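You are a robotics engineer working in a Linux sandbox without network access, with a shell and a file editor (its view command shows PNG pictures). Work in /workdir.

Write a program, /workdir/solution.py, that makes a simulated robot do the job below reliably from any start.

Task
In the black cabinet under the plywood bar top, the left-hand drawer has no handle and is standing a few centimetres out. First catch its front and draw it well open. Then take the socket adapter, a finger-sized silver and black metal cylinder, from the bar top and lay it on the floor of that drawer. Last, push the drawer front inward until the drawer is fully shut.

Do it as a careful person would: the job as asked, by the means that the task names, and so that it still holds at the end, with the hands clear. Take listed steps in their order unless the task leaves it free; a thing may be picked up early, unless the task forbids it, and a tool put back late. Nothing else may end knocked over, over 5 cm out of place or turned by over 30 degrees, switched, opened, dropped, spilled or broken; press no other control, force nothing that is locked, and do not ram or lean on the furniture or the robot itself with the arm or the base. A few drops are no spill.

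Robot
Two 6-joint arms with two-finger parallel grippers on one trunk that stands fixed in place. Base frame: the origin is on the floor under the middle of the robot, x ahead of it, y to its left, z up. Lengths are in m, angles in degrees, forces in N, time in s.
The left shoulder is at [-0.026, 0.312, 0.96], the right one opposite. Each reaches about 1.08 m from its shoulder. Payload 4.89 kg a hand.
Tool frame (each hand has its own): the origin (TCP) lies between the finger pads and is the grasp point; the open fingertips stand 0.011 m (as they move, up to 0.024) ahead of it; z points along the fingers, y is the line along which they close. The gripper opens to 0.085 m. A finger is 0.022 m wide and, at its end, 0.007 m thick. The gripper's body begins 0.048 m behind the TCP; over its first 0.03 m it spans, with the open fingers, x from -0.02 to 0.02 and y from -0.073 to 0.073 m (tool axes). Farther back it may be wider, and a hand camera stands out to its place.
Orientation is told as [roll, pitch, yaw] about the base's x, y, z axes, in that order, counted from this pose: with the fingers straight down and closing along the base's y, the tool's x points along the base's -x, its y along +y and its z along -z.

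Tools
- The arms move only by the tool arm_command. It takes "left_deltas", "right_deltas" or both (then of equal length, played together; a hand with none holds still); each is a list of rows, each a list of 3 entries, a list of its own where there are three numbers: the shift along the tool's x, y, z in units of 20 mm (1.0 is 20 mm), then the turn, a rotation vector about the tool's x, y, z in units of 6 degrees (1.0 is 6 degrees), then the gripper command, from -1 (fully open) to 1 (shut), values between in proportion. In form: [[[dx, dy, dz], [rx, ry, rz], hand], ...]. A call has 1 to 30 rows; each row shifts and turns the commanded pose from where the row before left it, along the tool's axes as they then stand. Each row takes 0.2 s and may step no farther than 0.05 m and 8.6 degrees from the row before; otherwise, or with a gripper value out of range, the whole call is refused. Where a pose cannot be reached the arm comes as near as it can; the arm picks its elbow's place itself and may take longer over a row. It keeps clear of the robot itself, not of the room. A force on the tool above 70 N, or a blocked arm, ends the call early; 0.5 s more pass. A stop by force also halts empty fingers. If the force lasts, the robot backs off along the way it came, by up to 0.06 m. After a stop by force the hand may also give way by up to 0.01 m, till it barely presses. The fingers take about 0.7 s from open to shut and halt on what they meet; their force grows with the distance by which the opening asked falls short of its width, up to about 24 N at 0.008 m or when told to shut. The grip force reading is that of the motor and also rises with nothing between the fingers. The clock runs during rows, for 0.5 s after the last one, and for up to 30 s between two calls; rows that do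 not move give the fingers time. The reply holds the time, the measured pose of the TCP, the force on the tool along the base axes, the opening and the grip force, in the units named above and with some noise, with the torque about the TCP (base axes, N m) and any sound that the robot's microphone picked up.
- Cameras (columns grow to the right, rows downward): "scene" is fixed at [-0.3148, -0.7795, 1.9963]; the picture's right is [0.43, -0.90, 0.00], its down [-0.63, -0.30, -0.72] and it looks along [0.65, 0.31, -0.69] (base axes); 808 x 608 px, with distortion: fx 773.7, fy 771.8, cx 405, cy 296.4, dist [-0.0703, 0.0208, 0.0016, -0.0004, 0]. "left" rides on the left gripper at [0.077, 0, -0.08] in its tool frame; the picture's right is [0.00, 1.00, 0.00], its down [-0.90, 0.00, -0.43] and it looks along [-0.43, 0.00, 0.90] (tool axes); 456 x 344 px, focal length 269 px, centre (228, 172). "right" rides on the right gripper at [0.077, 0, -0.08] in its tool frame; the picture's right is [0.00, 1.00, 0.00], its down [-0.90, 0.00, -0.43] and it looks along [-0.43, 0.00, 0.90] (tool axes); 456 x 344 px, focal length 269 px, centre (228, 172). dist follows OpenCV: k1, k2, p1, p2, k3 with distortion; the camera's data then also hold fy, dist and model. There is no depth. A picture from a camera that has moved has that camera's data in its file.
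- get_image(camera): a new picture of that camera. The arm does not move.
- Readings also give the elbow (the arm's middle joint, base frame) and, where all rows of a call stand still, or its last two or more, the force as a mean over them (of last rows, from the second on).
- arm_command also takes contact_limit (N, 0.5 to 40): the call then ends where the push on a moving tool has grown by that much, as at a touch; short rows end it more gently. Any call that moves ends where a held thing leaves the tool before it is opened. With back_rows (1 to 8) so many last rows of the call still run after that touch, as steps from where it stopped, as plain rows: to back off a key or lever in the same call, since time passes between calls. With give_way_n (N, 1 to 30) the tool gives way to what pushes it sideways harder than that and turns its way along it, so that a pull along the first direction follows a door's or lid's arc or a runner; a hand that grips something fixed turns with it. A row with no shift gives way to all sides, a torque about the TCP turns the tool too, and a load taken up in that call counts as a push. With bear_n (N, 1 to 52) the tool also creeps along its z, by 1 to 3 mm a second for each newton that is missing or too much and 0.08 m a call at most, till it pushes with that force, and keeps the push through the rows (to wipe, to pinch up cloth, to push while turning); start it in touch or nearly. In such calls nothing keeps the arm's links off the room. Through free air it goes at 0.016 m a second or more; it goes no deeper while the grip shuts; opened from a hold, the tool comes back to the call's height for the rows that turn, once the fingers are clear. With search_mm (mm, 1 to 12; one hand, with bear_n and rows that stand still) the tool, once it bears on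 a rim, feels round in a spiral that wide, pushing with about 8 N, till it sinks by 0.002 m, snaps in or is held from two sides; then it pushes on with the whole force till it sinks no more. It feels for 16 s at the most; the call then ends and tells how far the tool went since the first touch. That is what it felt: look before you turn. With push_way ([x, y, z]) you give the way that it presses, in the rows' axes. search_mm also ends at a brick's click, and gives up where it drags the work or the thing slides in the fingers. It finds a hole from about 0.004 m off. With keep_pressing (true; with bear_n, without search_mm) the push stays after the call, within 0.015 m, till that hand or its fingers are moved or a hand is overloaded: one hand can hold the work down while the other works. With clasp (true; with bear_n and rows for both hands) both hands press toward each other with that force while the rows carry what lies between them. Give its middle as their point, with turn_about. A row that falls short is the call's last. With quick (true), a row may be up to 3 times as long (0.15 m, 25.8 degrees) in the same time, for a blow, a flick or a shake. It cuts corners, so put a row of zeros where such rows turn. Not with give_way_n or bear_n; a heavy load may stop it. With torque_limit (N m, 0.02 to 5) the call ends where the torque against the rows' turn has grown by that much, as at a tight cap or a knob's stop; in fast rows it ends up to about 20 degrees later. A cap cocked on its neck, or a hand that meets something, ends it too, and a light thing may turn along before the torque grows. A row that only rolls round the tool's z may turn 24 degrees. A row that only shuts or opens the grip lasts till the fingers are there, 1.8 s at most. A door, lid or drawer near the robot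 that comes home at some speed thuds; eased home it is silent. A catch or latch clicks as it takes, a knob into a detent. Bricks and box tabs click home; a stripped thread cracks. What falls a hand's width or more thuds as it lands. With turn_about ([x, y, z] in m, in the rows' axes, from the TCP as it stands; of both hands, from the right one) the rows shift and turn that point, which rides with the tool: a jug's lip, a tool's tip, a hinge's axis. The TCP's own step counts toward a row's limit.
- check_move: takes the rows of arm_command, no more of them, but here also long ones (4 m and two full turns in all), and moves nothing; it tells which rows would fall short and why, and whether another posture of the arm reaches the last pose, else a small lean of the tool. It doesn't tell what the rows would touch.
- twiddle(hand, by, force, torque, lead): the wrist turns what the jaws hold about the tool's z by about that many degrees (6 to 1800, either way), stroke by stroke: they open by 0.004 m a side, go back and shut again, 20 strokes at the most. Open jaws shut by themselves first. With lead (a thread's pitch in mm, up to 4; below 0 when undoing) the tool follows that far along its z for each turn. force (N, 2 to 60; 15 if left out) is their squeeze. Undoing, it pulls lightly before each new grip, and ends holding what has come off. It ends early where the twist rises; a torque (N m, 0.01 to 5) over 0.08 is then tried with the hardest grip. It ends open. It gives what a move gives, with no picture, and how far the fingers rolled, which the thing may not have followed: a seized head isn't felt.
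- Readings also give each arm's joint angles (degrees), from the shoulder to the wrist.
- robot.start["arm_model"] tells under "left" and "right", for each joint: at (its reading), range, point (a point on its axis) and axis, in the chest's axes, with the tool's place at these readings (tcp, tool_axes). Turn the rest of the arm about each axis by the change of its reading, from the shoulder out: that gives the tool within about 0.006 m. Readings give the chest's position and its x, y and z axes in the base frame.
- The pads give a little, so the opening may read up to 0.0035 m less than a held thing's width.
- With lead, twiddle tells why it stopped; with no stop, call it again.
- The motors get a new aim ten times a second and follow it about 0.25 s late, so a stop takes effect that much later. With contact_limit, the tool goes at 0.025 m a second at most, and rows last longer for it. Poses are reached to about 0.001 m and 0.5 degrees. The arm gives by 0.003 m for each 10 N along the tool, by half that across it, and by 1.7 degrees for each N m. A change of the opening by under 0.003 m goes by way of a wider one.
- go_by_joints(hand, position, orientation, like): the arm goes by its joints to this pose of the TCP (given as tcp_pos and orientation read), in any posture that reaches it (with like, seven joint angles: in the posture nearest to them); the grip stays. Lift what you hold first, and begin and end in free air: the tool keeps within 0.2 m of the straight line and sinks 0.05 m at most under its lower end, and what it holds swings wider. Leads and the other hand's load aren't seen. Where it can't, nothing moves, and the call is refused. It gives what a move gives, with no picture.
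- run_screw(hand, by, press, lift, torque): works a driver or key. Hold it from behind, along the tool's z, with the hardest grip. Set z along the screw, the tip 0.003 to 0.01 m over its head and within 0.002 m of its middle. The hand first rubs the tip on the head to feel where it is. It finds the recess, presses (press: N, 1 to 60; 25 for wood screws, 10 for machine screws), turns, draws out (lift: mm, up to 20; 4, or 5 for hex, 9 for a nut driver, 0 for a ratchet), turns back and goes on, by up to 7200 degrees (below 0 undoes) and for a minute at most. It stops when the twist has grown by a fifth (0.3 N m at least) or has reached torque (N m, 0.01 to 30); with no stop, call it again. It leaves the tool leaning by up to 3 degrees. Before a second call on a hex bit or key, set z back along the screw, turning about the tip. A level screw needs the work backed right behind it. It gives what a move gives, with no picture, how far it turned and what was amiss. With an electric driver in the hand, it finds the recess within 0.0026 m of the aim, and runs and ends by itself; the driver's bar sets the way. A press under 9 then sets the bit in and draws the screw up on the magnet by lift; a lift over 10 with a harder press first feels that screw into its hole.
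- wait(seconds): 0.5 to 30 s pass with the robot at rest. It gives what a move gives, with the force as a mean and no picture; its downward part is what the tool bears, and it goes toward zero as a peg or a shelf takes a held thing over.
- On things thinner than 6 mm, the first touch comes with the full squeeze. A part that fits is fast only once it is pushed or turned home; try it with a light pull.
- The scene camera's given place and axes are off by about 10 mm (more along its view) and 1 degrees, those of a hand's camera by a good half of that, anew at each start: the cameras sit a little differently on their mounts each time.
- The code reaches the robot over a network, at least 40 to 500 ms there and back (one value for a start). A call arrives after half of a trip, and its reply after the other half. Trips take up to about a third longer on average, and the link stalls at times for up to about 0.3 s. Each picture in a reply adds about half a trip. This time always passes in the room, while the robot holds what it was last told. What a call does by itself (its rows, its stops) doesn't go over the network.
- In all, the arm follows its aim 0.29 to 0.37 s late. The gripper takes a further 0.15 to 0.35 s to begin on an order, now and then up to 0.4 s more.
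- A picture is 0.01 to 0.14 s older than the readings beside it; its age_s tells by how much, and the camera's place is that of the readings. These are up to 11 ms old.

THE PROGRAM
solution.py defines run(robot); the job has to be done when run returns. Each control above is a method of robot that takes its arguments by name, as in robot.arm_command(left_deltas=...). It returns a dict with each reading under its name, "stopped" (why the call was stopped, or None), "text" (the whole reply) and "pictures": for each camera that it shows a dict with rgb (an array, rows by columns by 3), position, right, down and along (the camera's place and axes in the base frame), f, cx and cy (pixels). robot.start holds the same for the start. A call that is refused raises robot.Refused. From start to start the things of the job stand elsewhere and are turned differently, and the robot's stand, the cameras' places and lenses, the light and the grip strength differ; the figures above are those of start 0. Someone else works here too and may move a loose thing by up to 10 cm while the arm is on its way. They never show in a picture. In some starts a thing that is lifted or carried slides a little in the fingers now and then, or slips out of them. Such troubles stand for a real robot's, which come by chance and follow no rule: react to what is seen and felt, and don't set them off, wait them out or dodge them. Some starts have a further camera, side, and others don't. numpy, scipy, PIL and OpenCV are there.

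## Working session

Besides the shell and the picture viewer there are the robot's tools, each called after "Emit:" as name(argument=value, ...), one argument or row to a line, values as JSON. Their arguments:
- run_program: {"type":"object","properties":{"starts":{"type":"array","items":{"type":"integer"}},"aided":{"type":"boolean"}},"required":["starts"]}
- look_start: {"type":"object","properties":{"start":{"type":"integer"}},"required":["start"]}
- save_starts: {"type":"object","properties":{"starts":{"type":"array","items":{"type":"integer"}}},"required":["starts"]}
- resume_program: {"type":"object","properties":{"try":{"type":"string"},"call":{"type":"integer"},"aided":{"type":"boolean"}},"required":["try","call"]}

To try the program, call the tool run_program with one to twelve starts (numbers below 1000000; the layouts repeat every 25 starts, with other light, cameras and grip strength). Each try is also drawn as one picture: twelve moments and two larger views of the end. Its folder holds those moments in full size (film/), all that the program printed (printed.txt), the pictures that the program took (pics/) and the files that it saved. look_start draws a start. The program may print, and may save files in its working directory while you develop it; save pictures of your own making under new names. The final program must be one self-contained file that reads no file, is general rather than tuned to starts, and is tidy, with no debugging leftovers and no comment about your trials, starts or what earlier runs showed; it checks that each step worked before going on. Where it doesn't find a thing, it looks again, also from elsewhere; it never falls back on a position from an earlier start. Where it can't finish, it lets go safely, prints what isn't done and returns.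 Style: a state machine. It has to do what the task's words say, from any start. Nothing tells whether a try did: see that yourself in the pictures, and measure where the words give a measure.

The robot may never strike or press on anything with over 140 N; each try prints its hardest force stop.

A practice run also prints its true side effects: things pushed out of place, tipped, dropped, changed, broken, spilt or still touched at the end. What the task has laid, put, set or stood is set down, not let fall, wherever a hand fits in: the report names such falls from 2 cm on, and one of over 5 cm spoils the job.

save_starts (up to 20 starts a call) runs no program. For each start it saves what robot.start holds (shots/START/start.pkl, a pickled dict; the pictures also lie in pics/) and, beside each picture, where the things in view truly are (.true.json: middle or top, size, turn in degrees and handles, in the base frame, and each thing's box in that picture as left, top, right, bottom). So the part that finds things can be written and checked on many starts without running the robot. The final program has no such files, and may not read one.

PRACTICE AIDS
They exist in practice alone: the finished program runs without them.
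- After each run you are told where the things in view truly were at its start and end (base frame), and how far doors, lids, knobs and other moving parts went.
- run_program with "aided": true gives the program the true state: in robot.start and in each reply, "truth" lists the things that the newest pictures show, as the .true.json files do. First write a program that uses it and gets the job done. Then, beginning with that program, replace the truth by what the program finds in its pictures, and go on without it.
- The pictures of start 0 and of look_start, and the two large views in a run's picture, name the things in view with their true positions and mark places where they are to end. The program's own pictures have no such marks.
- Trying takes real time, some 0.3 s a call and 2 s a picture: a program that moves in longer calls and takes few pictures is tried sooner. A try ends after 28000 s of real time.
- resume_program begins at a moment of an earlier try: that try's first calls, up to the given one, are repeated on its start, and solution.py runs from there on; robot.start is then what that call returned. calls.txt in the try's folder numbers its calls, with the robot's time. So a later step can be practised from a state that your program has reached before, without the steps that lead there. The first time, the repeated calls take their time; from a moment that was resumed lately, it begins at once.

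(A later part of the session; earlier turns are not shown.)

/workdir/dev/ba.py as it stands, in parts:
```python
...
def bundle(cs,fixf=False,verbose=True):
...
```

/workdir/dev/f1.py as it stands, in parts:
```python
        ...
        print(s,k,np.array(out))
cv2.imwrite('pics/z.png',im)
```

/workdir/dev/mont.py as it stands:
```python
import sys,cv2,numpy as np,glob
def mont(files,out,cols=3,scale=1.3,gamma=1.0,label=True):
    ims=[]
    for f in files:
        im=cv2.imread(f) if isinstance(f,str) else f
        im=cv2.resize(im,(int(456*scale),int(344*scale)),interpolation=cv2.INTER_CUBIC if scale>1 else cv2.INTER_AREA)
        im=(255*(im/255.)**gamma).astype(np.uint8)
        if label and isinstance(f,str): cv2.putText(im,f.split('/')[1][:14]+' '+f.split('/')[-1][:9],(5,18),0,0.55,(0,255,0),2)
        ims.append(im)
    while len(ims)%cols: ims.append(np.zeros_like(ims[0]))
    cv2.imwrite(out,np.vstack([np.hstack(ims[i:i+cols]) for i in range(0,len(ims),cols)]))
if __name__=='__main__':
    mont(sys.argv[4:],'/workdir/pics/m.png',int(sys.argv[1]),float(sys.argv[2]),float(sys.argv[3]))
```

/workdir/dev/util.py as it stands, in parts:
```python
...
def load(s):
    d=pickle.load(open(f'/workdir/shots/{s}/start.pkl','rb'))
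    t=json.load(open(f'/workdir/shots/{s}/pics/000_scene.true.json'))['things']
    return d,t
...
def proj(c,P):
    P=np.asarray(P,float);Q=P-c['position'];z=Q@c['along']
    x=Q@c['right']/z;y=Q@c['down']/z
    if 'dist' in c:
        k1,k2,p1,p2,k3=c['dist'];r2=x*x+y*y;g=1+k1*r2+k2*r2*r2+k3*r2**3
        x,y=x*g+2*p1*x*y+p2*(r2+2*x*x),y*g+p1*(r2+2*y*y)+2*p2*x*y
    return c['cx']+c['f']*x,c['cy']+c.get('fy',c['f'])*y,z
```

```bash
cd /workdir; grep -hE "^(left|right) go" runs/006_start5/printed.txt | cut -c1-200 | sed -n 10,20p; python3 dev/mont.py 3 1.2 0.8 $(ls runs/006_start3/pics/*_left.png | tail -n 6) ; cat > dev/t.py <<'E'
import sys;sys.path.insert(0,'/workdir/dev')
from ba import *
for r in ('006_start3','006_start5'):
    log=pickle.load(open(f'runs/{r}/log.pkl','rb'))
    cs=[l[4] for l in log[:11]]
    bundle(cs);bundle(cs,True)
    print(np.array([l[2].T@(l[4]['position']-l[1]) for l in log]).mean(0),np.array([l[2].T@(l[4]['position']-l[1]) for l in log]).std(0))
E
python3 dev/t.py
```

```text
right go [0.495 0.033 0.86 ] -> [0.4952 0.0335 0.8575] dR 0.3 F [ 0.7  0.  -0.1] q [ 46.2  36.5   0.  117.7 193.8 123.7  34. ] open 0.085 t 32.3 None []
right go [0.565 0.033 1.   ] -> [0.5666 0.0341 1.003 ] dR 0.3 F [-0.1  0.1 -0.6] q [ 32.5  22.9   0.   85.6 116.9  95.5  31.9] open 0.085 t 35.0 None []
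right go [ 0.5416 -0.067   0.8972] -> [ 0.5416 -0.0668  0.8963] dR 0.3 F [ 0.8  0.6 -0.7] q [ 29.   19.8   0.  120.  166.6 104.  -64.1] open 0.085 t 38.9 None []
right go [ 0.5776 -0.067   0.8349] -> [ 0.5787 -0.0694  0.836 ] dR 0.3 F [0.5 0.  0. ] q [ 26.6  29.8   0.  117.4 174.5 102.7 -66.6] open 0.085 t 43.3 None []
right go [ 0.5587 -0.0694  0.836 ] -> [ 0.5583 -0.069   0.8365] dR 0.1 F [3.2 0.1 2.6] q [ 27.9  28.4   0.  119.8 175.3 103.6 -65.5] open 0.085 t 45.6 None []
right go [ 0.5387 -0.0694  0.836 ] -> [ 0.5379 -0.0682  0.837 ] dR 0.2 F [ 3.7 -1.   1.7] q [ 29.2  27.1   0.  122.2 176.2 104.3 -64.2] open 0.085 t 47.4 None []
right go [ 0.4787 -0.0694  0.836 ] -> [ 0.4795 -0.0683  0.8369] dR 0.4 F [3.3 0.5 3.6] q [ 32.9  23.6   0.  129.  178.8 105.9 -60.8] open 0.0857 t 49.9 None []
right go [ 0.3787 -0.0694  0.836 ] -> [ 0.3778 -0.071   0.8358] dR 0.2 F [3.2 0.1 5. ] q [ 41.   17.6   0.  138.6 179.5 109.2 -52.9] open 0.0857 t 53.5 None []
right go [ 0.2887 -0.0694  0.836 ] -> [ 0.2898 -0.068   0.8365] dR 0.5 F [ 4.7 -1.3  2.9] q [ 51.4  13.    0.  143.8 176.1 112.8 -42.5] open 0.0853 t 56.7 None []
right go [ 0.2578 -0.068   0.9058] -> [ 0.2563 -0.0679  0.9035] dR 0.5 F [ 0.3 -0.4 -0.4] q [ 55.8  -1.6   0.  142.1 158.7 114.1 -38.4] open 0.0853 t 58.8 None []
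right go [ 0.435 -0.067  1.05 ] -> [ 0.4348 -0.0703  1.0528] dR 0.2 F [ 0.3  0.2 -0.3] q [ 27.9   1.7   0.  101.6 103.5  90.1  28. ] open 0.0853 t 62.5 None []
2013 inl 0.83 med 0.12 t mm [-2.2963  0.4823  2.8599] r deg [-0.1136 -0.3779  0.4982] f,k [ 0.0023 -0.0031] sd [0.0764 0.3723 0.7209 0.0228 0.0076 0.0159 0.0008 0.001 ]
2013 inl 0.83 med 0.12 t mm [-2.3353 -0.6307  5.2518] r deg [-0.1794 -0.3699  0.4801] f,k [ 0. -0.] sd [0.0757 0.2167 0.2854 0.014  0.0073 0.0151 0.     0.    ]
[ 0.0757  0.0004 -0.0807] [0.0006 0.0007 0.0005]
1726 inl 0.71 med 0.22 t mm [-4.9121 -1.7809 -3.8439] r deg [0.3722 0.3309 0.6401] f,k [0.0007 0.0002] sd [0.0942 0.4543 0.8835 0.0252 0.01   0.0192 0.001  0.0012]
1726 inl 0.71 med 0.21 t mm [-4.9122 -1.953  -3.4527] r deg [0.363  0.3313 0.6394] f,k [0. 0.] sd [0.0942 0.2929 0.3478 0.0178 0.0099 0.019  0.     0.    ]
[ 0.0768  0.0002 -0.0801] [0.0002 0.0002 0.0001]
```

View /workdir/pics/m.png

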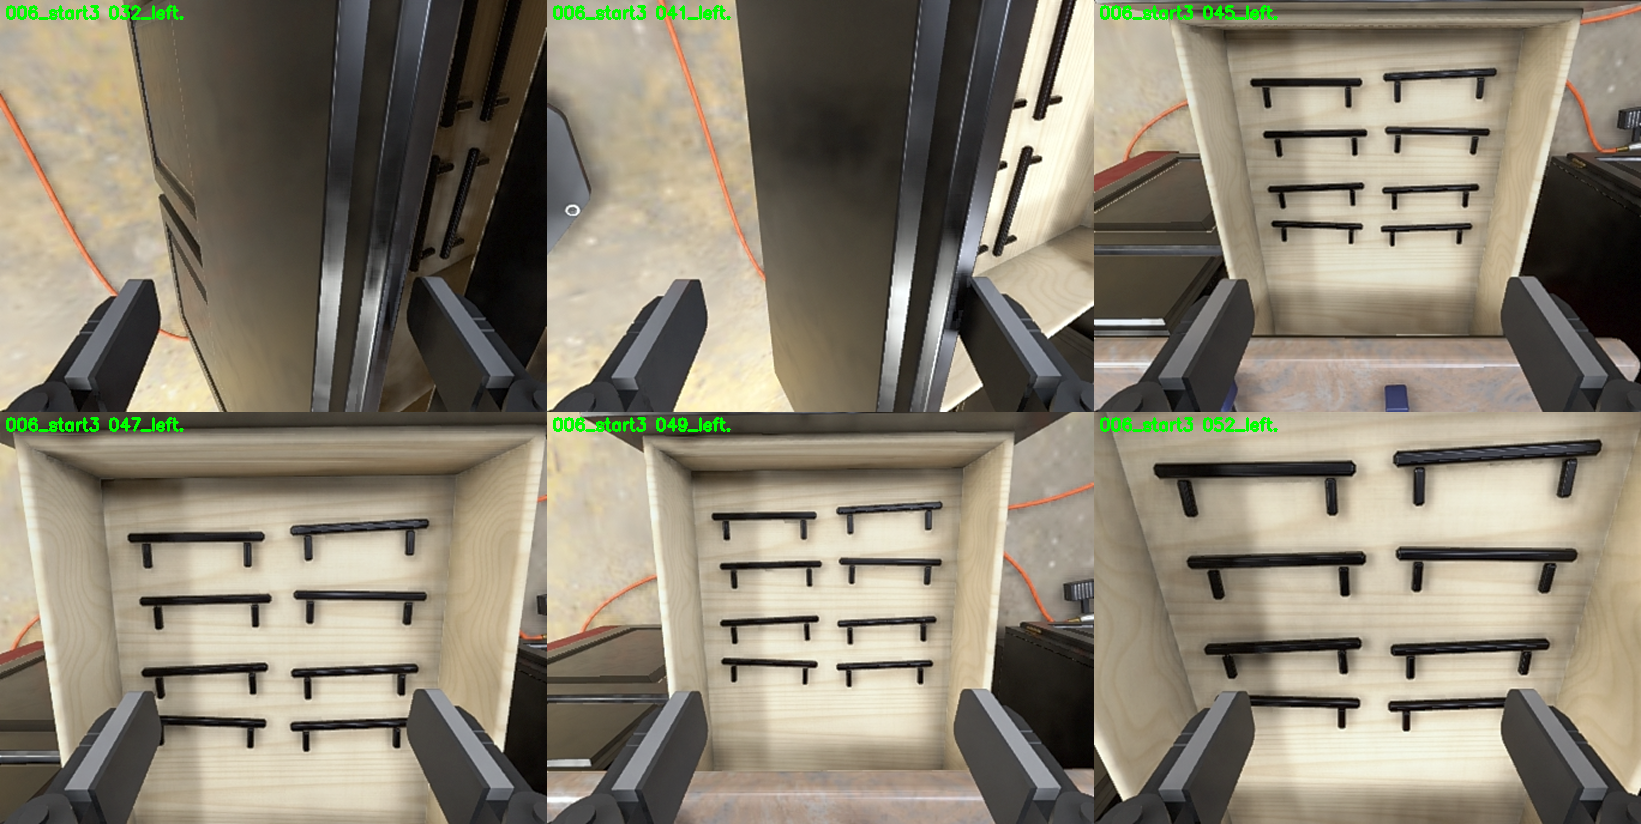

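```bash
cd /workdir; cat > dev/t.py <<'E'
import sys;sys.path.insert(0,'/workdir/dev')
from ba import *
from scipy import ndimage as ndi
A=np.c_[[0,1.,0],[-0.9026,0,-0.4304],[-0.4304,0,0.9026]]
for r in ('006_start3','006_start5'):
    log=pickle.load(open(f'runs/{r}/log.pkl','rb'))
    cs=[l[4] for l in log[:11]]
    x=bundle(cs,True)
    for l in log[:6]: print(l[2].T@(l[4]['position']-l[1]), np.degrees(Rot.from_matrix(A.T@l[2].T@np.c_[l[4]['right'],l[4]['down'],l[4]['along']]).as_rotvec()))
    c=cs[0]
    Rr=A@Rot.from_rotvec(x[3:6]).as_matrix()
    cam=dict(position=np.array([0.077,0,-0.08])+A@x[:3],right=Rr[:,0],down=Rr[:,1],along=Rr[:,2],f=c['f'],cx=227.5,cy=171.5)
    g=c['rgb'].astype(float).mean(2)
    for s in (-1,1):
        pts=np.array([(0.011,s*0.0495,-0.0265),(0.011,s*0.0495,0.011),(0.011,s*0.0425,0.011),(-0.011,s*0.0425,0.011),(-0.011,s*0.0425,-0.0265)])
        u,v,_=proj(cam,pts)
        for k in range(4):
            a=np.array([u[k],v[k]]);b=np.array([u[k+1],v[k+1]]);n=np.array([b[1]-a[1],a[0]-b[0]]);n/=np.linalg.norm(n);n*=-s
            out=[]
            for f in np.linspace(0.1,0.9,9):
                d=np.arange(-9,9.01,0.1);P=a+(b-a)*f+d[:,None]*n
                pr=ndi.map_coordinates(g,[P[:,1],P[:,0]],order=3);gr=np.diff(pr);out.append(round(d[np.argmax(gr)]+0.05,1))
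            print(s,k,np.array(out))
E
python3 dev/t.py
```

```text
2013 inl 0.83 med 0.12 t mm [-2.3353 -0.6307  5.2518] r deg [-0.1794 -0.3699  0.4801] f,k [ 0. -0.] sd [0.0757 0.2167 0.2854 0.014  0.0073 0.0151 0.     0.    ]
[ 0.0752  0.0002 -0.0805] [-0.0059 -0.0385  0.0886]
[ 0.0753  0.0003 -0.081 ] [0.0049 0.0182 0.1094]
[ 0.0755 -0.0006 -0.0811] [-0.0151  0.004   0.1413]
[ 0.0759  0.0012 -0.081 ] [0.12   0.0546 0.1035]
[ 0.0768  0.0015 -0.0806] [ 0.1121 -0.0716  0.0511]
[ 0.0767 -0.0014 -0.0807] [-0.0962  0.0013  0.1157]
-1 0 [ 8.9  8.9  8.9  8.8  8.3  7.5  4.4 -1.3 -1.3]
-1 1 [-7.4 -7.4 -7.4 -7.4 -7.5 -7.5 -7.5 -7.4 -7.5]
-1 2 [-6.9 -2.  -1.6 -1.5 -1.5 -1.3 -1.3 -1.4 -1.9]
-1 3 [-0.3 -0.4 -0.3 -0.2 -0.5 -0.3 -0.2 -0.3 -9. ]
1 0 [ 8.9  8.9  8.4  8.2  7.9  7.1  3.9 -0.8 -1. ]
1 1 [-7.2 -7.2 -7.2 -7.1 -7.2 -7.2 -7.1 -7.1 -7.9]
1 2 [ 3.  -2.8 -2.1 -2.1 -2.  -1.9 -1.8 -2.2 -2.5]
1 3 [-0.8 -0.6 -0.8 -0.6 -0.8 -0.9 -0.9 -0.6 -9. ]
1726 inl 0.71 med 0.21 t mm [-4.9122 -1.953  -3.4527] r deg [0.363  0.3313 0.6394] f,k [0. 0.] sd [0.0942 0.2929 0.3478 0.0178 0.0099 0.019  0.     0.    ]
[ 0.0765  0.0005 -0.0801] [ 0.0159  0.0149 -0.0668]
[ 0.0767  0.0002 -0.0802] [ 0.0155 -0.0004 -0.0514]
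[ 0.0767  0.0003 -0.0802] [ 0.0471  0.0379 -0.0101]
[ 0.0772  0.0005 -0.0803] [-0.0172  0.0246 -0.0835]
[ 0.0773  0.0001 -0.0801] [ 0.0434 -0.0277 -0.0731]
[ 0.0766 -0.0002 -0.0801] [ 0.0281  0.0548 -0.087 ]
-1 0 [ 8.9  8.9  8.9  8.9  8.9  8.6  5.6 -0.8 -0.9]
-1 1 [-4.5 -4.6 -4.6 -4.6 -4.6 -4.9 -4.9 -4.7 -4.7]
-1 2 [-1.3 -0.7 -0.5 -0.4 -0.6 -0.5 -0.5 -0.6 -0.9]
-1 3 [-0.9 -1.  -0.8 -0.9 -1.1 -1.  -0.9 -1.1 -1.1]
1 0 [ 8.1  7.9  7.7  7.3  7.2  6.8  4.1 -0.9 -0.9]
1 1 [-4.4 -4.4 -4.4 -4.5 -4.6 -4.7 -4.7 -4.6 -4.6]
1 2 [-1.6 -0.5 -0.3 -0.3 -0.5 -0.4 -0.4 -0.3 -1. ]
1 3 [-0.9 -1.  -0.8 -0.9 -0.9 -1.  -0.9 -0.9 -9. ]
```

```bash
cd /workdir; cat > dev/t.py <<'E'
import sys;sys.path.insert(0,'/workdir/dev')
from ba import *
from scipy import ndimage as ndi
from scipy.spatial import cKDTree
A=np.c_[[0,1.,0],[-0.9026,0,-0.4304],[-0.4304,0,0.9026]]
data=[]
for r in ('006_start3','006_start5'):
    log=pickle.load(open(f'runs/{r}/log.pkl','rb'))
    cs=[l[4] for l in log[:11]]
    x=bundle(cs,True)
    c=cs[0];Rr=A@Rot.from_rotvec(x[3:6]).as_matrix()
    cam=dict(position=np.array([0.077,0,-0.08])+A@x[:3],right=Rr[:,0],down=Rr[:,1],along=Rr[:,2],f=c['f'],cx=227.5,cy=171.5)
    data.append((cam,c['rgb'].astype(float).mean(2),c))
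def model(p):
    w,zt,yi,yo=p;P=[];T=[]
    for s in (-1,1):
        pts=np.array([(w,s*yo,zt-0.006),(w,s*yo,zt),(w,s*yi,zt),(-w,s*yi,zt),(-w,s*yi,-0.02)])
        for k in range(4):
            for f in np.linspace(0.2,0.8,5): P.append(pts[k]+(pts[k+1]-pts[k])*f);T.append((pts[k+1]-pts[k])*-s)
    return np.array(P),np.array(T)
def res(p,sel=(0,1)):
    out=[]
    P,T=model(p)
    for i in sel:
        cam,g,_=data[i]
        u,v,_=proj(cam,P);u2,v2,_=proj(cam,P+T*0.01);n=np.c_[v2-v,u-u2];n/=np.linalg.norm(n,axis=1,keepdims=True)
        d=np.arange(-8,8.01,0.05);pr=ndi.map_coordinates(g,[v[:,None]+d*n[:,1:],u[:,None]+d*n[:,:1]],order=3)
        out.append(d[np.argmax(np.diff(pr,axis=1),1)])
    return np.concatenate(out)
for sel in ((0,),(1,),(0,1)):
    s=least_squares(res,[0.0105,0.008,0.0427,0.0495],diff_step=0.03,loss='soft_l1',f_scale=0.5,args=(sel,));print(sel,s.x);print(s.fun.reshape(-1,8,5).mean(2).round(1))
E
python3 dev/t.py
```

```text
2013 inl 0.83 med 0.12 t mm [-2.3353 -0.6307  5.2518] r deg [-0.1794 -0.3699  0.4801] f,k [ 0. -0.] sd [0.0757 0.2167 0.2854 0.014  0.0073 0.0151 0.     0.    ]
1726 inl 0.71 med 0.21 t mm [-4.9122 -1.953  -3.4527] r deg [0.363  0.3313 0.6394] f,k [0. 0.] sd [0.0942 0.2929 0.3478 0.0178 0.0099 0.019  0.     0.    ]
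(0,) [0.0095 0.0085 0.042  0.0502]
[[-0.3 -0.2  0.1  0.1  0.3  0.1 -0.2 -0.1]]
(1,) [0.0095 0.0099 0.0422 0.0501]
[[-0.1 -0.1 -0.2 -0.2  0.1  0.   0.2  0.2]]
(0, 1) [0.0095 0.0089 0.042  0.0502]
[[-0.3 -0.9 -0.2  0.3  0.3 -0.6 -0.5  0.1]
 [-0.2  1.4  0.3 -0.6  0.1  1.5  0.9 -0.1]]
```

```bash
cd /workdir; cat > dev/t.py <<'E'
import sys;sys.path.insert(0,'/workdir/dev')
from ba import *
from scipy import ndimage as ndi
cal=[]
for r,h in (('006_start3',(0.695,0.132,0)),('006_start5',(0.595,-0.0675,0))):
    log=pickle.load(open(f'runs/{r}/log.pkl','rb'))
    cs=[l[4] for l in log]
    x=bundle(cs[:11],True,False)
    for i,c in enumerate(cs):
        A=np.c_[c['right'],c['down'],c['along']];R=A@Rot.from_rotvec(x[3:6]).as_matrix()
        cal.append(dict(name=r+'_%d'%i,i=i,rgb=c['rgb'],position=c['position']+A@x[:3]-h,right=R[:,0],down=R[:,1],along=R[:,2],f=269.,cx=227.5,cy=171.5))
pickle.dump(cal,open('dev/cal.pkl','wb'))
def scan(name,p0,dirn,span,pol,idx,rng=0.012):
    """plane through camera and edge; edge along axis dirn"""
    rows=[]
    for c in cal:
        if c['i'] not in idx: continue
        g=np.log(c['rgb'].astype(float).mean(2)+15)
        e=np.eye(3)[dirn];view=np.array(p0)-c['position'];view-=e*(view@e);view/=np.linalg.norm(view);n=np.cross(e,view)
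        d=np.arange(-rng,rng,0.0001);t=np.linspace(*span,40)
        P=np.array(p0)+d[:,None,None]*n+t[None,:,None]*e
        u,v,z=proj(c,P);ok=((u>2)&(u<453)&(v>2)&(v<341)&~((v>215)&((u<150)|(u>305)))).all(0)
        if ok.sum()<5: continue
        pr=ndi.map_coordinates(g,[v[:,ok],u[:,ok]],order=3).mean(1);gr=np.diff(pr)*pol;k=np.argmax(gr)
        rows.append((n,n@p0+d[k],gr[k]))
        print(name,c['name'],'n',n.round(2),'off mm %.1f'%(d[k]*1e3),'g %.3f'%gr[k],ok.sum())
    N=np.array([r[0] for r in rows]);b=np.array([r[1] for r in rows]);k=[i for i in range(3) if i!=dirn]
    s=least_squares(lambda x:N[:,k]@x-b,np.array(p0)[k],loss='cauchy',f_scale=0.001);print('=>',name,s.x,(s.fun*1e3).round(1))
scan('counter',(0.033,0,0.88),1,(-0.1,0.2),-1,range(0,10))
scan('fronttop',(0.012,0,0.853),1,(-0.1,0.12),-1,(1,2,3,4,5,6,9),0.006)
scan('bar',(0.105,0,1.062),1,(-0.1,0.2),-1,(0,1))
scan('cleft',(0,0.243,0.905),0,(0.05,0.2),1,(1,2,3,4,5,6,9))
E
python3 dev/t.py
```

```text
counter 006_start3_1 n [-0.89  0.   -0.46] off mm -4.7 g 0.016 40
counter 006_start3_2 n [-0.84  0.   -0.54] off mm -4.1 g 0.081 39
counter 006_start3_3 n [-0.79  0.   -0.61] off mm -4.7 g 0.053 35
counter 006_start3_4 n [-0.91  0.   -0.41] off mm 11.3 g 0.026 40
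counter 006_start3_5 n [-0.92  0.   -0.39] off mm -3.6 g 0.023 28
counter 006_start3_6 n [-0.51  0.   -0.86] off mm -2.3 g 0.072 40
counter 006_start3_7 n [-0.27  0.   -0.96] off mm -1.3 g 0.089 40
counter 006_start3_8 n [ 0.12  0.   -0.99] off mm 6.9 g 0.060 16
counter 006_start3_9 n [-0.78  0.   -0.63] off mm -4.6 g 0.060 40
counter 006_start5_1 n [-0.88  0.   -0.48] off mm -2.1 g 0.006 40
counter 006_start5_2 n [-0.85  0.   -0.53] off mm -2.0 g 0.046 40
counter 006_start5_3 n [-0.79  0.   -0.61] off mm -2.2 g 0.027 35
counter 006_start5_4 n [-0.9   0.   -0.43] off mm -1.8 g 0.007 40
counter 006_start5_5 n [-0.92  0.   -0.39] off mm -1.1 g 0.020 29
counter 006_start5_6 n [-0.51  0.   -0.86] off mm -0.5 g 0.047 40
counter 006_start5_7 n [-0.26  0.   -0.97] off mm 0.7 g 0.056 40
counter 006_start5_8 n [ 0.12  0.   -0.99] off mm 9.1 g 0.084 17
counter 006_start5_9 n [-0.78  0.   -0.63] off mm -2.3 g 0.032 40
=> counter [0.0371 0.8786] [  1.7   1.4   2.3 -14.5   0.4   1.5   1.6  -5.    2.3  -0.8  -0.7  -0.2  -1.3  -2.1  -0.3  -0.4  -7.2   0. ]
fronttop 006_start3_1 n [-0.92  0.   -0.4 ] off mm -0.7 g 0.025 40
fronttop 006_start3_2 n [-0.89  0.   -0.46] off mm -3.6 g 0.045 40
fronttop 006_start3_3 n [-0.85  0.   -0.53] off mm -1.0 g 0.072 40
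fronttop 006_start3_4 n [-0.95  0.   -0.31] off mm -1.1 g 0.048 40
fronttop 006_start3_5 n [-0.96  0.   -0.29] off mm -1.1 g 0.091 24
fronttop 006_start3_6 n [-0.58  0.   -0.81] off mm 0.0 g 0.015 40
fronttop 006_start3_9 n [-0.85  0.   -0.52] off mm -0.9 g 0.086 40
fronttop 006_start5_1 n [-0.91  0.   -0.42] off mm -6.0 g 0.018 40
fronttop 006_start5_2 n [-0.89  0.   -0.46] off mm 1.6 g 0.031 40
fronttop 006_start5_3 n [-0.85  0.   -0.53] off mm 1.3 g 0.038 40
fronttop 006_start5_4 n [-0.94  0.   -0.33] off mm 1.1 g 0.034 40
fronttop 006_start5_5 n [-0.96  0.   -0.29] off mm 0.9 g 0.048 25
fronttop 006_start5_6 n [-0.58  0.   -0.81] off mm 1.9 g 0.007 40
fronttop 006_start5_9 n [-0.85  0.   -0.52] off mm 1.1 g 0.053 40
=> fronttop [0.0133 0.8512] [ 0.2  3.2  0.8  0.4  0.3  0.7  0.7  5.5 -2.  -1.5 -1.8 -1.7 -1.2 -1.3]
bar 006_start3_0 n [-0.89  0.   -0.46] off mm -6.4 g 0.076 40
bar 006_start3_1 n [-0.61  0.   -0.79] off mm -5.2 g 0.086 23
bar 006_start5_0 n [-0.88  0.   -0.47] off mm -4.2 g 0.044 40
bar 006_start5_1 n [-0.6  0.  -0.8] off mm -3.1 g 0.029 24
=> bar [0.1118 1.0615] [ 0.6  1.5 -1.6 -0.6]
cleft 006_start3_1 n [-0.    0.93  0.37] off mm 5.7 g 0.002 10
cleft 006_start3_2 n [-0.    0.81  0.58] off mm -0.8 g 0.001 40
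cleft 006_start3_5 n [-0.    0.71  0.71] off mm 1.8 g 0.001 15
cleft 006_start5_1 n [-0.    0.93  0.37] off mm 4.8 g 0.001 7
cleft 006_start5_2 n [-0.    0.82  0.58] off mm -0.9 g 0.001 40
cleft 006_start5_5 n [-0.    0.71  0.7 ] off mm 11.8 g 0.001 14
=> cleft [0.2564 0.885 ] [ -0.6   0.1  -6.4   0.3   0.3 -16.3]
```

```bash
cd /workdir; cat > dev/t.py <<'E'
import sys;sys.path.insert(0,'/workdir/dev')
from util import *
from scipy import ndimage as ndi
cal={c['name']:c for c in pickle.load(open('dev/cal.pkl','rb'))}
def prof(nm,x0,x1,z,y0,y1):
    c=cal[nm];g=np.log(c['rgb'].astype(float).mean(2)+15)
    y=np.arange(y0,y1,0.0005);x=np.linspace(x0,x1,15)
    P=np.stack(np.broadcast_arrays(x[None],y[:,None],z),-1);u,v,_=proj(c,P)
    pr=ndi.map_coordinates(g,[v,u],order=3,mode='nearest').mean(1);gr=np.gradient(pr)
    from scipy.signal import find_peaks
    k=find_peaks(abs(gr),height=0.012)[0];print(nm,c['position'].round(3),z,[(round(float(y[i]),4),round(float(gr[i]),3)) for i in k])
for st in '35':
    for i in (1,2,3,5): prof(f'006_start{st}_{i}',0.05,0.09,0.905,0.2,0.3)
for st in '35':
    for i in (13,15,14):
      for z in (0.80,0.82):
        prof(f'006_start{st}_{i-2}',-0.2,-0.1,z,-0.22,-0.12);prof(f'006_start{st}_{i-2}',-0.2,-0.1,z,0.12,0.22)
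c=cal['006_start3_1']
S=1500
x,y=np.meshgrid(np.arange(-0.08,0.2,1/S),np.arange(-0.35,0.35,1/S),indexing='ij')
ims=[]
for nm,z in (('006_start3_1',0.8512),('006_start3_9',0.8512)):
    u,v,_=proj(cal[nm],np.stack([x,y,x*0+z],-1));im=cv2.remap(cal[nm]['rgb'][:,:,::-1],u.astype('f'),v.astype('f'),cv2.INTER_CUBIC)
    im=(255*(im/255.)**0.6).astype(np.uint8)
    for yy in np.arange(-0.3,0.31,0.05):
        k=int((yy+0.35)*S);cv2.line(im,(k,60),(k,100),(0,255,0));cv2.putText(im,'%.2f'%yy,(k-15,50),0,0.45,(0,255,0))
    ims.append(im[:300])
cv2.imwrite('pics/z.png',np.vstack(ims))
E
python3 dev/t.py
```

```text
006_start3_1 [-0.173  0.096  1.276] 0.905 [(0.261, -0.019), (0.2655, -0.347), (0.2685, 0.069)]
006_start3_2 [-0.155  0.05   1.176] 0.905 [(0.268, -0.498), (0.2705, 0.07), (0.2825, 0.014)]
006_start3_3 [-0.158  0.147  1.126] 0.905 [(0.2815, -0.039), (0.2845, -0.04), (0.288, -0.04), (0.2915, -0.035), (0.295, -0.032), (0.298, -0.029)]
006_start3_5 [-0.071  0.025  1.123] 0.905 [(0.2655, 0.022), (0.271, -0.367), (0.2735, 0.055), (0.278, -0.024), (0.2805, 0.136), (0.285, 0.015), (0.2895, 0.029), (0.295, 0.031)]
006_start5_1 [-0.185  0.094  1.282] 0.905 [(0.2655, -0.345), (0.2685, 0.038)]
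006_start5_2 [-0.157  0.046  1.183] 0.905 [(0.261, 0.021), (0.267, -0.4), (0.2695, 0.038)]
006_start5_3 [-0.163  0.15   1.135] 0.905 [(0.2825, -0.028), (0.286, -0.029), (0.289, -0.03), (0.2925, -0.031), (0.2955, -0.032)]
006_start5_5 [-0.072  0.022  1.129] 0.905 [(0.2625, 0.029), (0.268, -0.384), (0.272, 0.032), (0.2775, -0.014), (0.2805, 0.117), (0.291, 0.02), (0.296, 0.021)]
006_start3_11 [-0.234 -0.002  1.127] 0.8 [(-0.2165, -0.016), (-0.181, -0.024), (-0.1785, 0.187), (-0.1765, -0.017), (-0.1705, -0.047), (-0.139, -0.014), (-0.1365, -0.017), (-0.1335, -0.019), (-0.1315, 0.083)]
006_start3_11 [-0.234 -0.002  1.127] 0.8 [(0.1365, 0.031), (0.176, 0.041), (0.1855, -0.24), (0.188, 0.041), (0.19, -0.026), (0.1915, 0.013), (0.2, 0.023), (0.2045, -0.033), (0.2145, 0.016)]
006_start3_11 [-0.234 -0.002  1.127] 0.82 [(-0.219, 0.021), (-0.2175, -0.014), (-0.215, -0.021), (-0.206, 0.014), (-0.205, 0.014), (-0.203, -0.02), (-0.199, -0.013), (-0.192, 0.017), (-0.17, -0.022), (-0.168, 0.202), (-0.1655, -0.015), (-0.16, -0.05), (-0.136, -0.013), (-0.1305, -0.015), (-0.128, -0.017), (-0.126, -0.016), (-0.1235, 0.073)]
006_start3_11 [-0.234 -0.002  1.127] 0.82 [(0.126, -0.015), (0.128, 0.034), (0.165, 0.044), (0.174, -0.267), (0.1765, 0.055), (0.178, -0.031), (0.188, 0.016), (0.1915, -0.021), (0.1985, 0.018), (0.2, -0.012), (0.203, 0.018), (0.2045, -0.029), (0.2105, -0.024), (0.213, 0.023)]
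006_start3_13 [-0.151 -0.003  1.142] 0.8 [(-0.178, 0.096), (-0.17, -0.041), (-0.1455, -0.012), (-0.138, -0.019), (-0.1355, -0.018), (-0.133, 0.072)]
006_start3_13 [-0.151 -0.003  1.142] 0.8 [(0.137, 0.019), (0.14, 0.014), (0.1755, 0.04), (0.1845, -0.128), (0.187, 0.019)]
006_start3_13 [-0.151 -0.003  1.142] 0.82 [(-0.168, 0.092), (-0.16, -0.042), (-0.13, -0.02), (-0.1275, -0.019), (-0.1255, 0.076)]
006_start3_13 [-0.151 -0.003  1.142] 0.82 [(0.129, 0.023), (0.132, 0.013), (0.165, 0.042), (0.1735, -0.139), (0.1755, 0.017)]
006_start3_12 [-0.183  0.     1.042] 0.8 [(-0.2055, -0.021), (-0.202, -0.012), (-0.192, 0.017), (-0.1865, -0.019), (-0.183, -0.015), (-0.181, 0.144), (-0.173, -0.039), (-0.13, -0.013), (-0.128, -0.019), (-0.125, -0.02), (-0.1235, 0.095)]
006_start3_12 [-0.183  0.     1.042] 0.8 [(0.128, 0.025), (0.133, 0.013), (0.1785, 0.036), (0.1875, -0.242), (0.1895, 0.038), (0.191, -0.015), (0.1965, -0.046), (0.1985, -0.018), (0.2045, -0.012)]
006_start3_12 [-0.183  0.     1.042] 0.82 [(-0.1865, -0.025), (-0.1815, -0.019), (-0.1735, 0.013), (-0.1695, -0.015), (-0.1675, -0.021), (-0.166, 0.18), (-0.1585, -0.044)]
006_start3_12 [-0.183  0.     1.042] 0.82 [(0.163, 0.04), (0.172, -0.274), (0.174, 0.035), (0.1765, -0.013), (0.1815, -0.027), (0.1835, -0.021), (0.187, 0.02), (0.189, 0.012)]
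006_start5_11 [-0.241 -0.008  1.135] 0.8 [(-0.1815, -0.017), (-0.1785, 0.165), (-0.1695, -0.02), (-0.1395, -0.016), (-0.137, -0.018), (-0.134, 0.047)]
006_start5_11 [-0.241 -0.008  1.135] 0.8 [(0.1385, 0.014), (0.1735, 0.042), (0.1795, 0.015), (0.184, -0.192), (0.189, -0.022), (0.1905, 0.014)]
006_start5_11 [-0.241 -0.008  1.135] 0.82 [(-0.171, -0.018), (-0.1685, 0.184), (-0.16, -0.02), (-0.1315, -0.017), (-0.129, -0.018), (-0.126, 0.05)]
006_start5_11 [-0.241 -0.008  1.135] 0.82 [(0.1245, -0.013), (0.1285, 0.012), (0.1305, 0.013), (0.163, 0.045), (0.1685, 0.015), (0.1725, -0.226), (0.1755, 0.018), (0.177, -0.018), (0.212, -0.024)]
006_start5_13 [-0.156 -0.002  1.153] 0.8 [(-0.178, 0.1), (-0.169, -0.019), (-0.1395, -0.016), (-0.137, -0.019), (-0.134, 0.043)]
006_start5_13 [-0.156 -0.002  1.153] 0.8 [(0.14, 0.016), (0.1735, 0.044), (0.1785, 0.013), (0.183, -0.125)]
006_start5_13 [-0.156 -0.002  1.153] 0.82 [(-0.168, 0.104), (-0.1595, -0.019), (-0.154, -0.012), (-0.1295, -0.02), (-0.1265, 0.046)]
006_start5_13 [-0.156 -0.002  1.153] 0.82 [(0.132, 0.016), (0.1635, 0.045), (0.1685, 0.013), (0.1725, -0.128)]
006_start5_12 [-0.187 -0.003  1.047] 0.8 [(-0.1935, -0.012), (-0.182, -0.019), (-0.18, 0.155), (-0.171, -0.018), (-0.1315, -0.015), (-0.129, -0.017), (-0.127, -0.017), (-0.125, 0.073)]
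006_start5_12 [-0.187 -0.003  1.047] 0.8 [(0.121, -0.013), (0.1255, -0.016), (0.13, 0.013), (0.132, 0.015), (0.1755, 0.043), (0.1825, 0.014), (0.1855, -0.211), (0.1975, -0.027), (0.2065, 0.022), (0.209, -0.013), (0.2125, -0.019)]
006_start5_12 [-0.187 -0.003  1.047] 0.82 [(-0.1945, -0.014), (-0.1675, -0.017), (-0.1655, 0.164), (-0.157, -0.02)]
006_start5_12 [-0.187 -0.003  1.047] 0.82 [(0.121, 0.015), (0.161, 0.046), (0.1675, 0.016), (0.17, -0.236), (0.1725, 0.02), (0.1815, -0.028), (0.183, 0.014), (0.188, 0.013), (0.1945, -0.016), (0.1965, -0.031)]
```

View /workdir/pics/z.png

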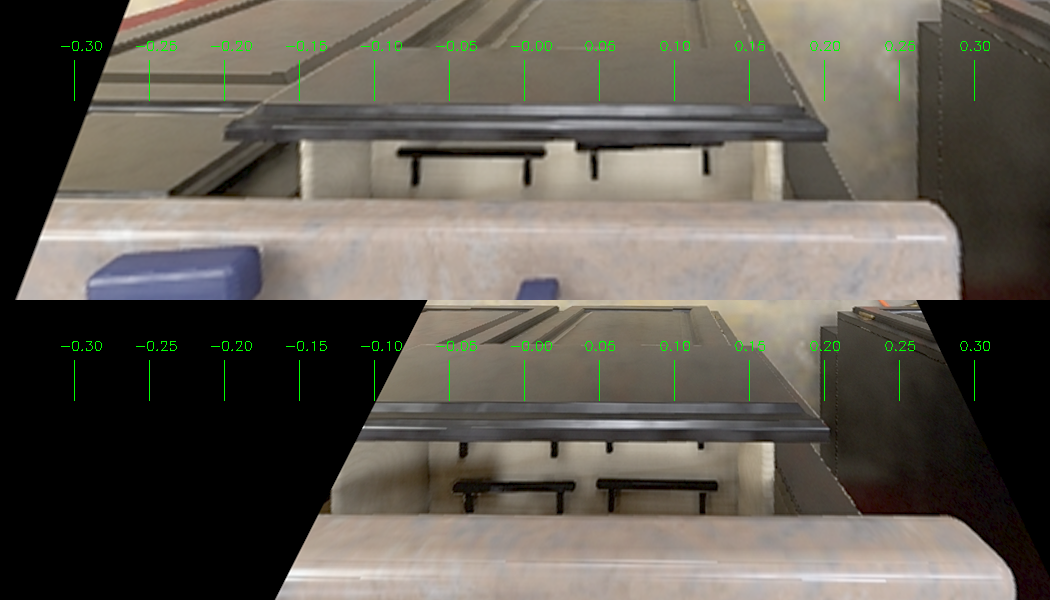

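```bash
cd /workdir; cat > dev/t.py <<'E'
import sys;sys.path.insert(0,'/workdir/dev')
from util import *
import itertools
ims=[]
for s,side in ((16,'left'),(12,'right'),(14,'left')):
    d,t=load(s);c=d['pictures']['scene'];h=d['pictures'][side]
    A=np.c_[h['right'],h['down'],h['along']]
    u0,v0,z=proj(c,h['position']);k=z/c['f']*1000*2.2;w=int(280/k)
    M=np.array([[k,0,250-k*u0],[0,k,200-k*v0]]);im=cv2.warpAffine(c['rgb'][:,:,::-1],M,(560,480),flags=cv2.INTER_CUBIC);im=(255*(im/255.)**0.55).astype(np.uint8)
    def P(x): u,v,_=proj(c,x);return tuple(np.int32(M@[u,v,1]).tolist())
    C=list(itertools.product((-0.02,0.02),(-0.02,0.02),(-0.025,0)))
    for a,b in itertools.combinations(C,2):
        if sum(x!=y for x,y in zip(a,b))==1: cv2.line(im,P(h['position']+A@a),P(h['position']+A@b),(0,255,0))
    cv2.circle(im,P(d[side+'_tcp_pos']),3,(0,0,255))
    ims.append(im)
cv2.imwrite('pics/z.png',np.hstack(ims))
E
python3 dev/t.py
```

```text
(no output)
```

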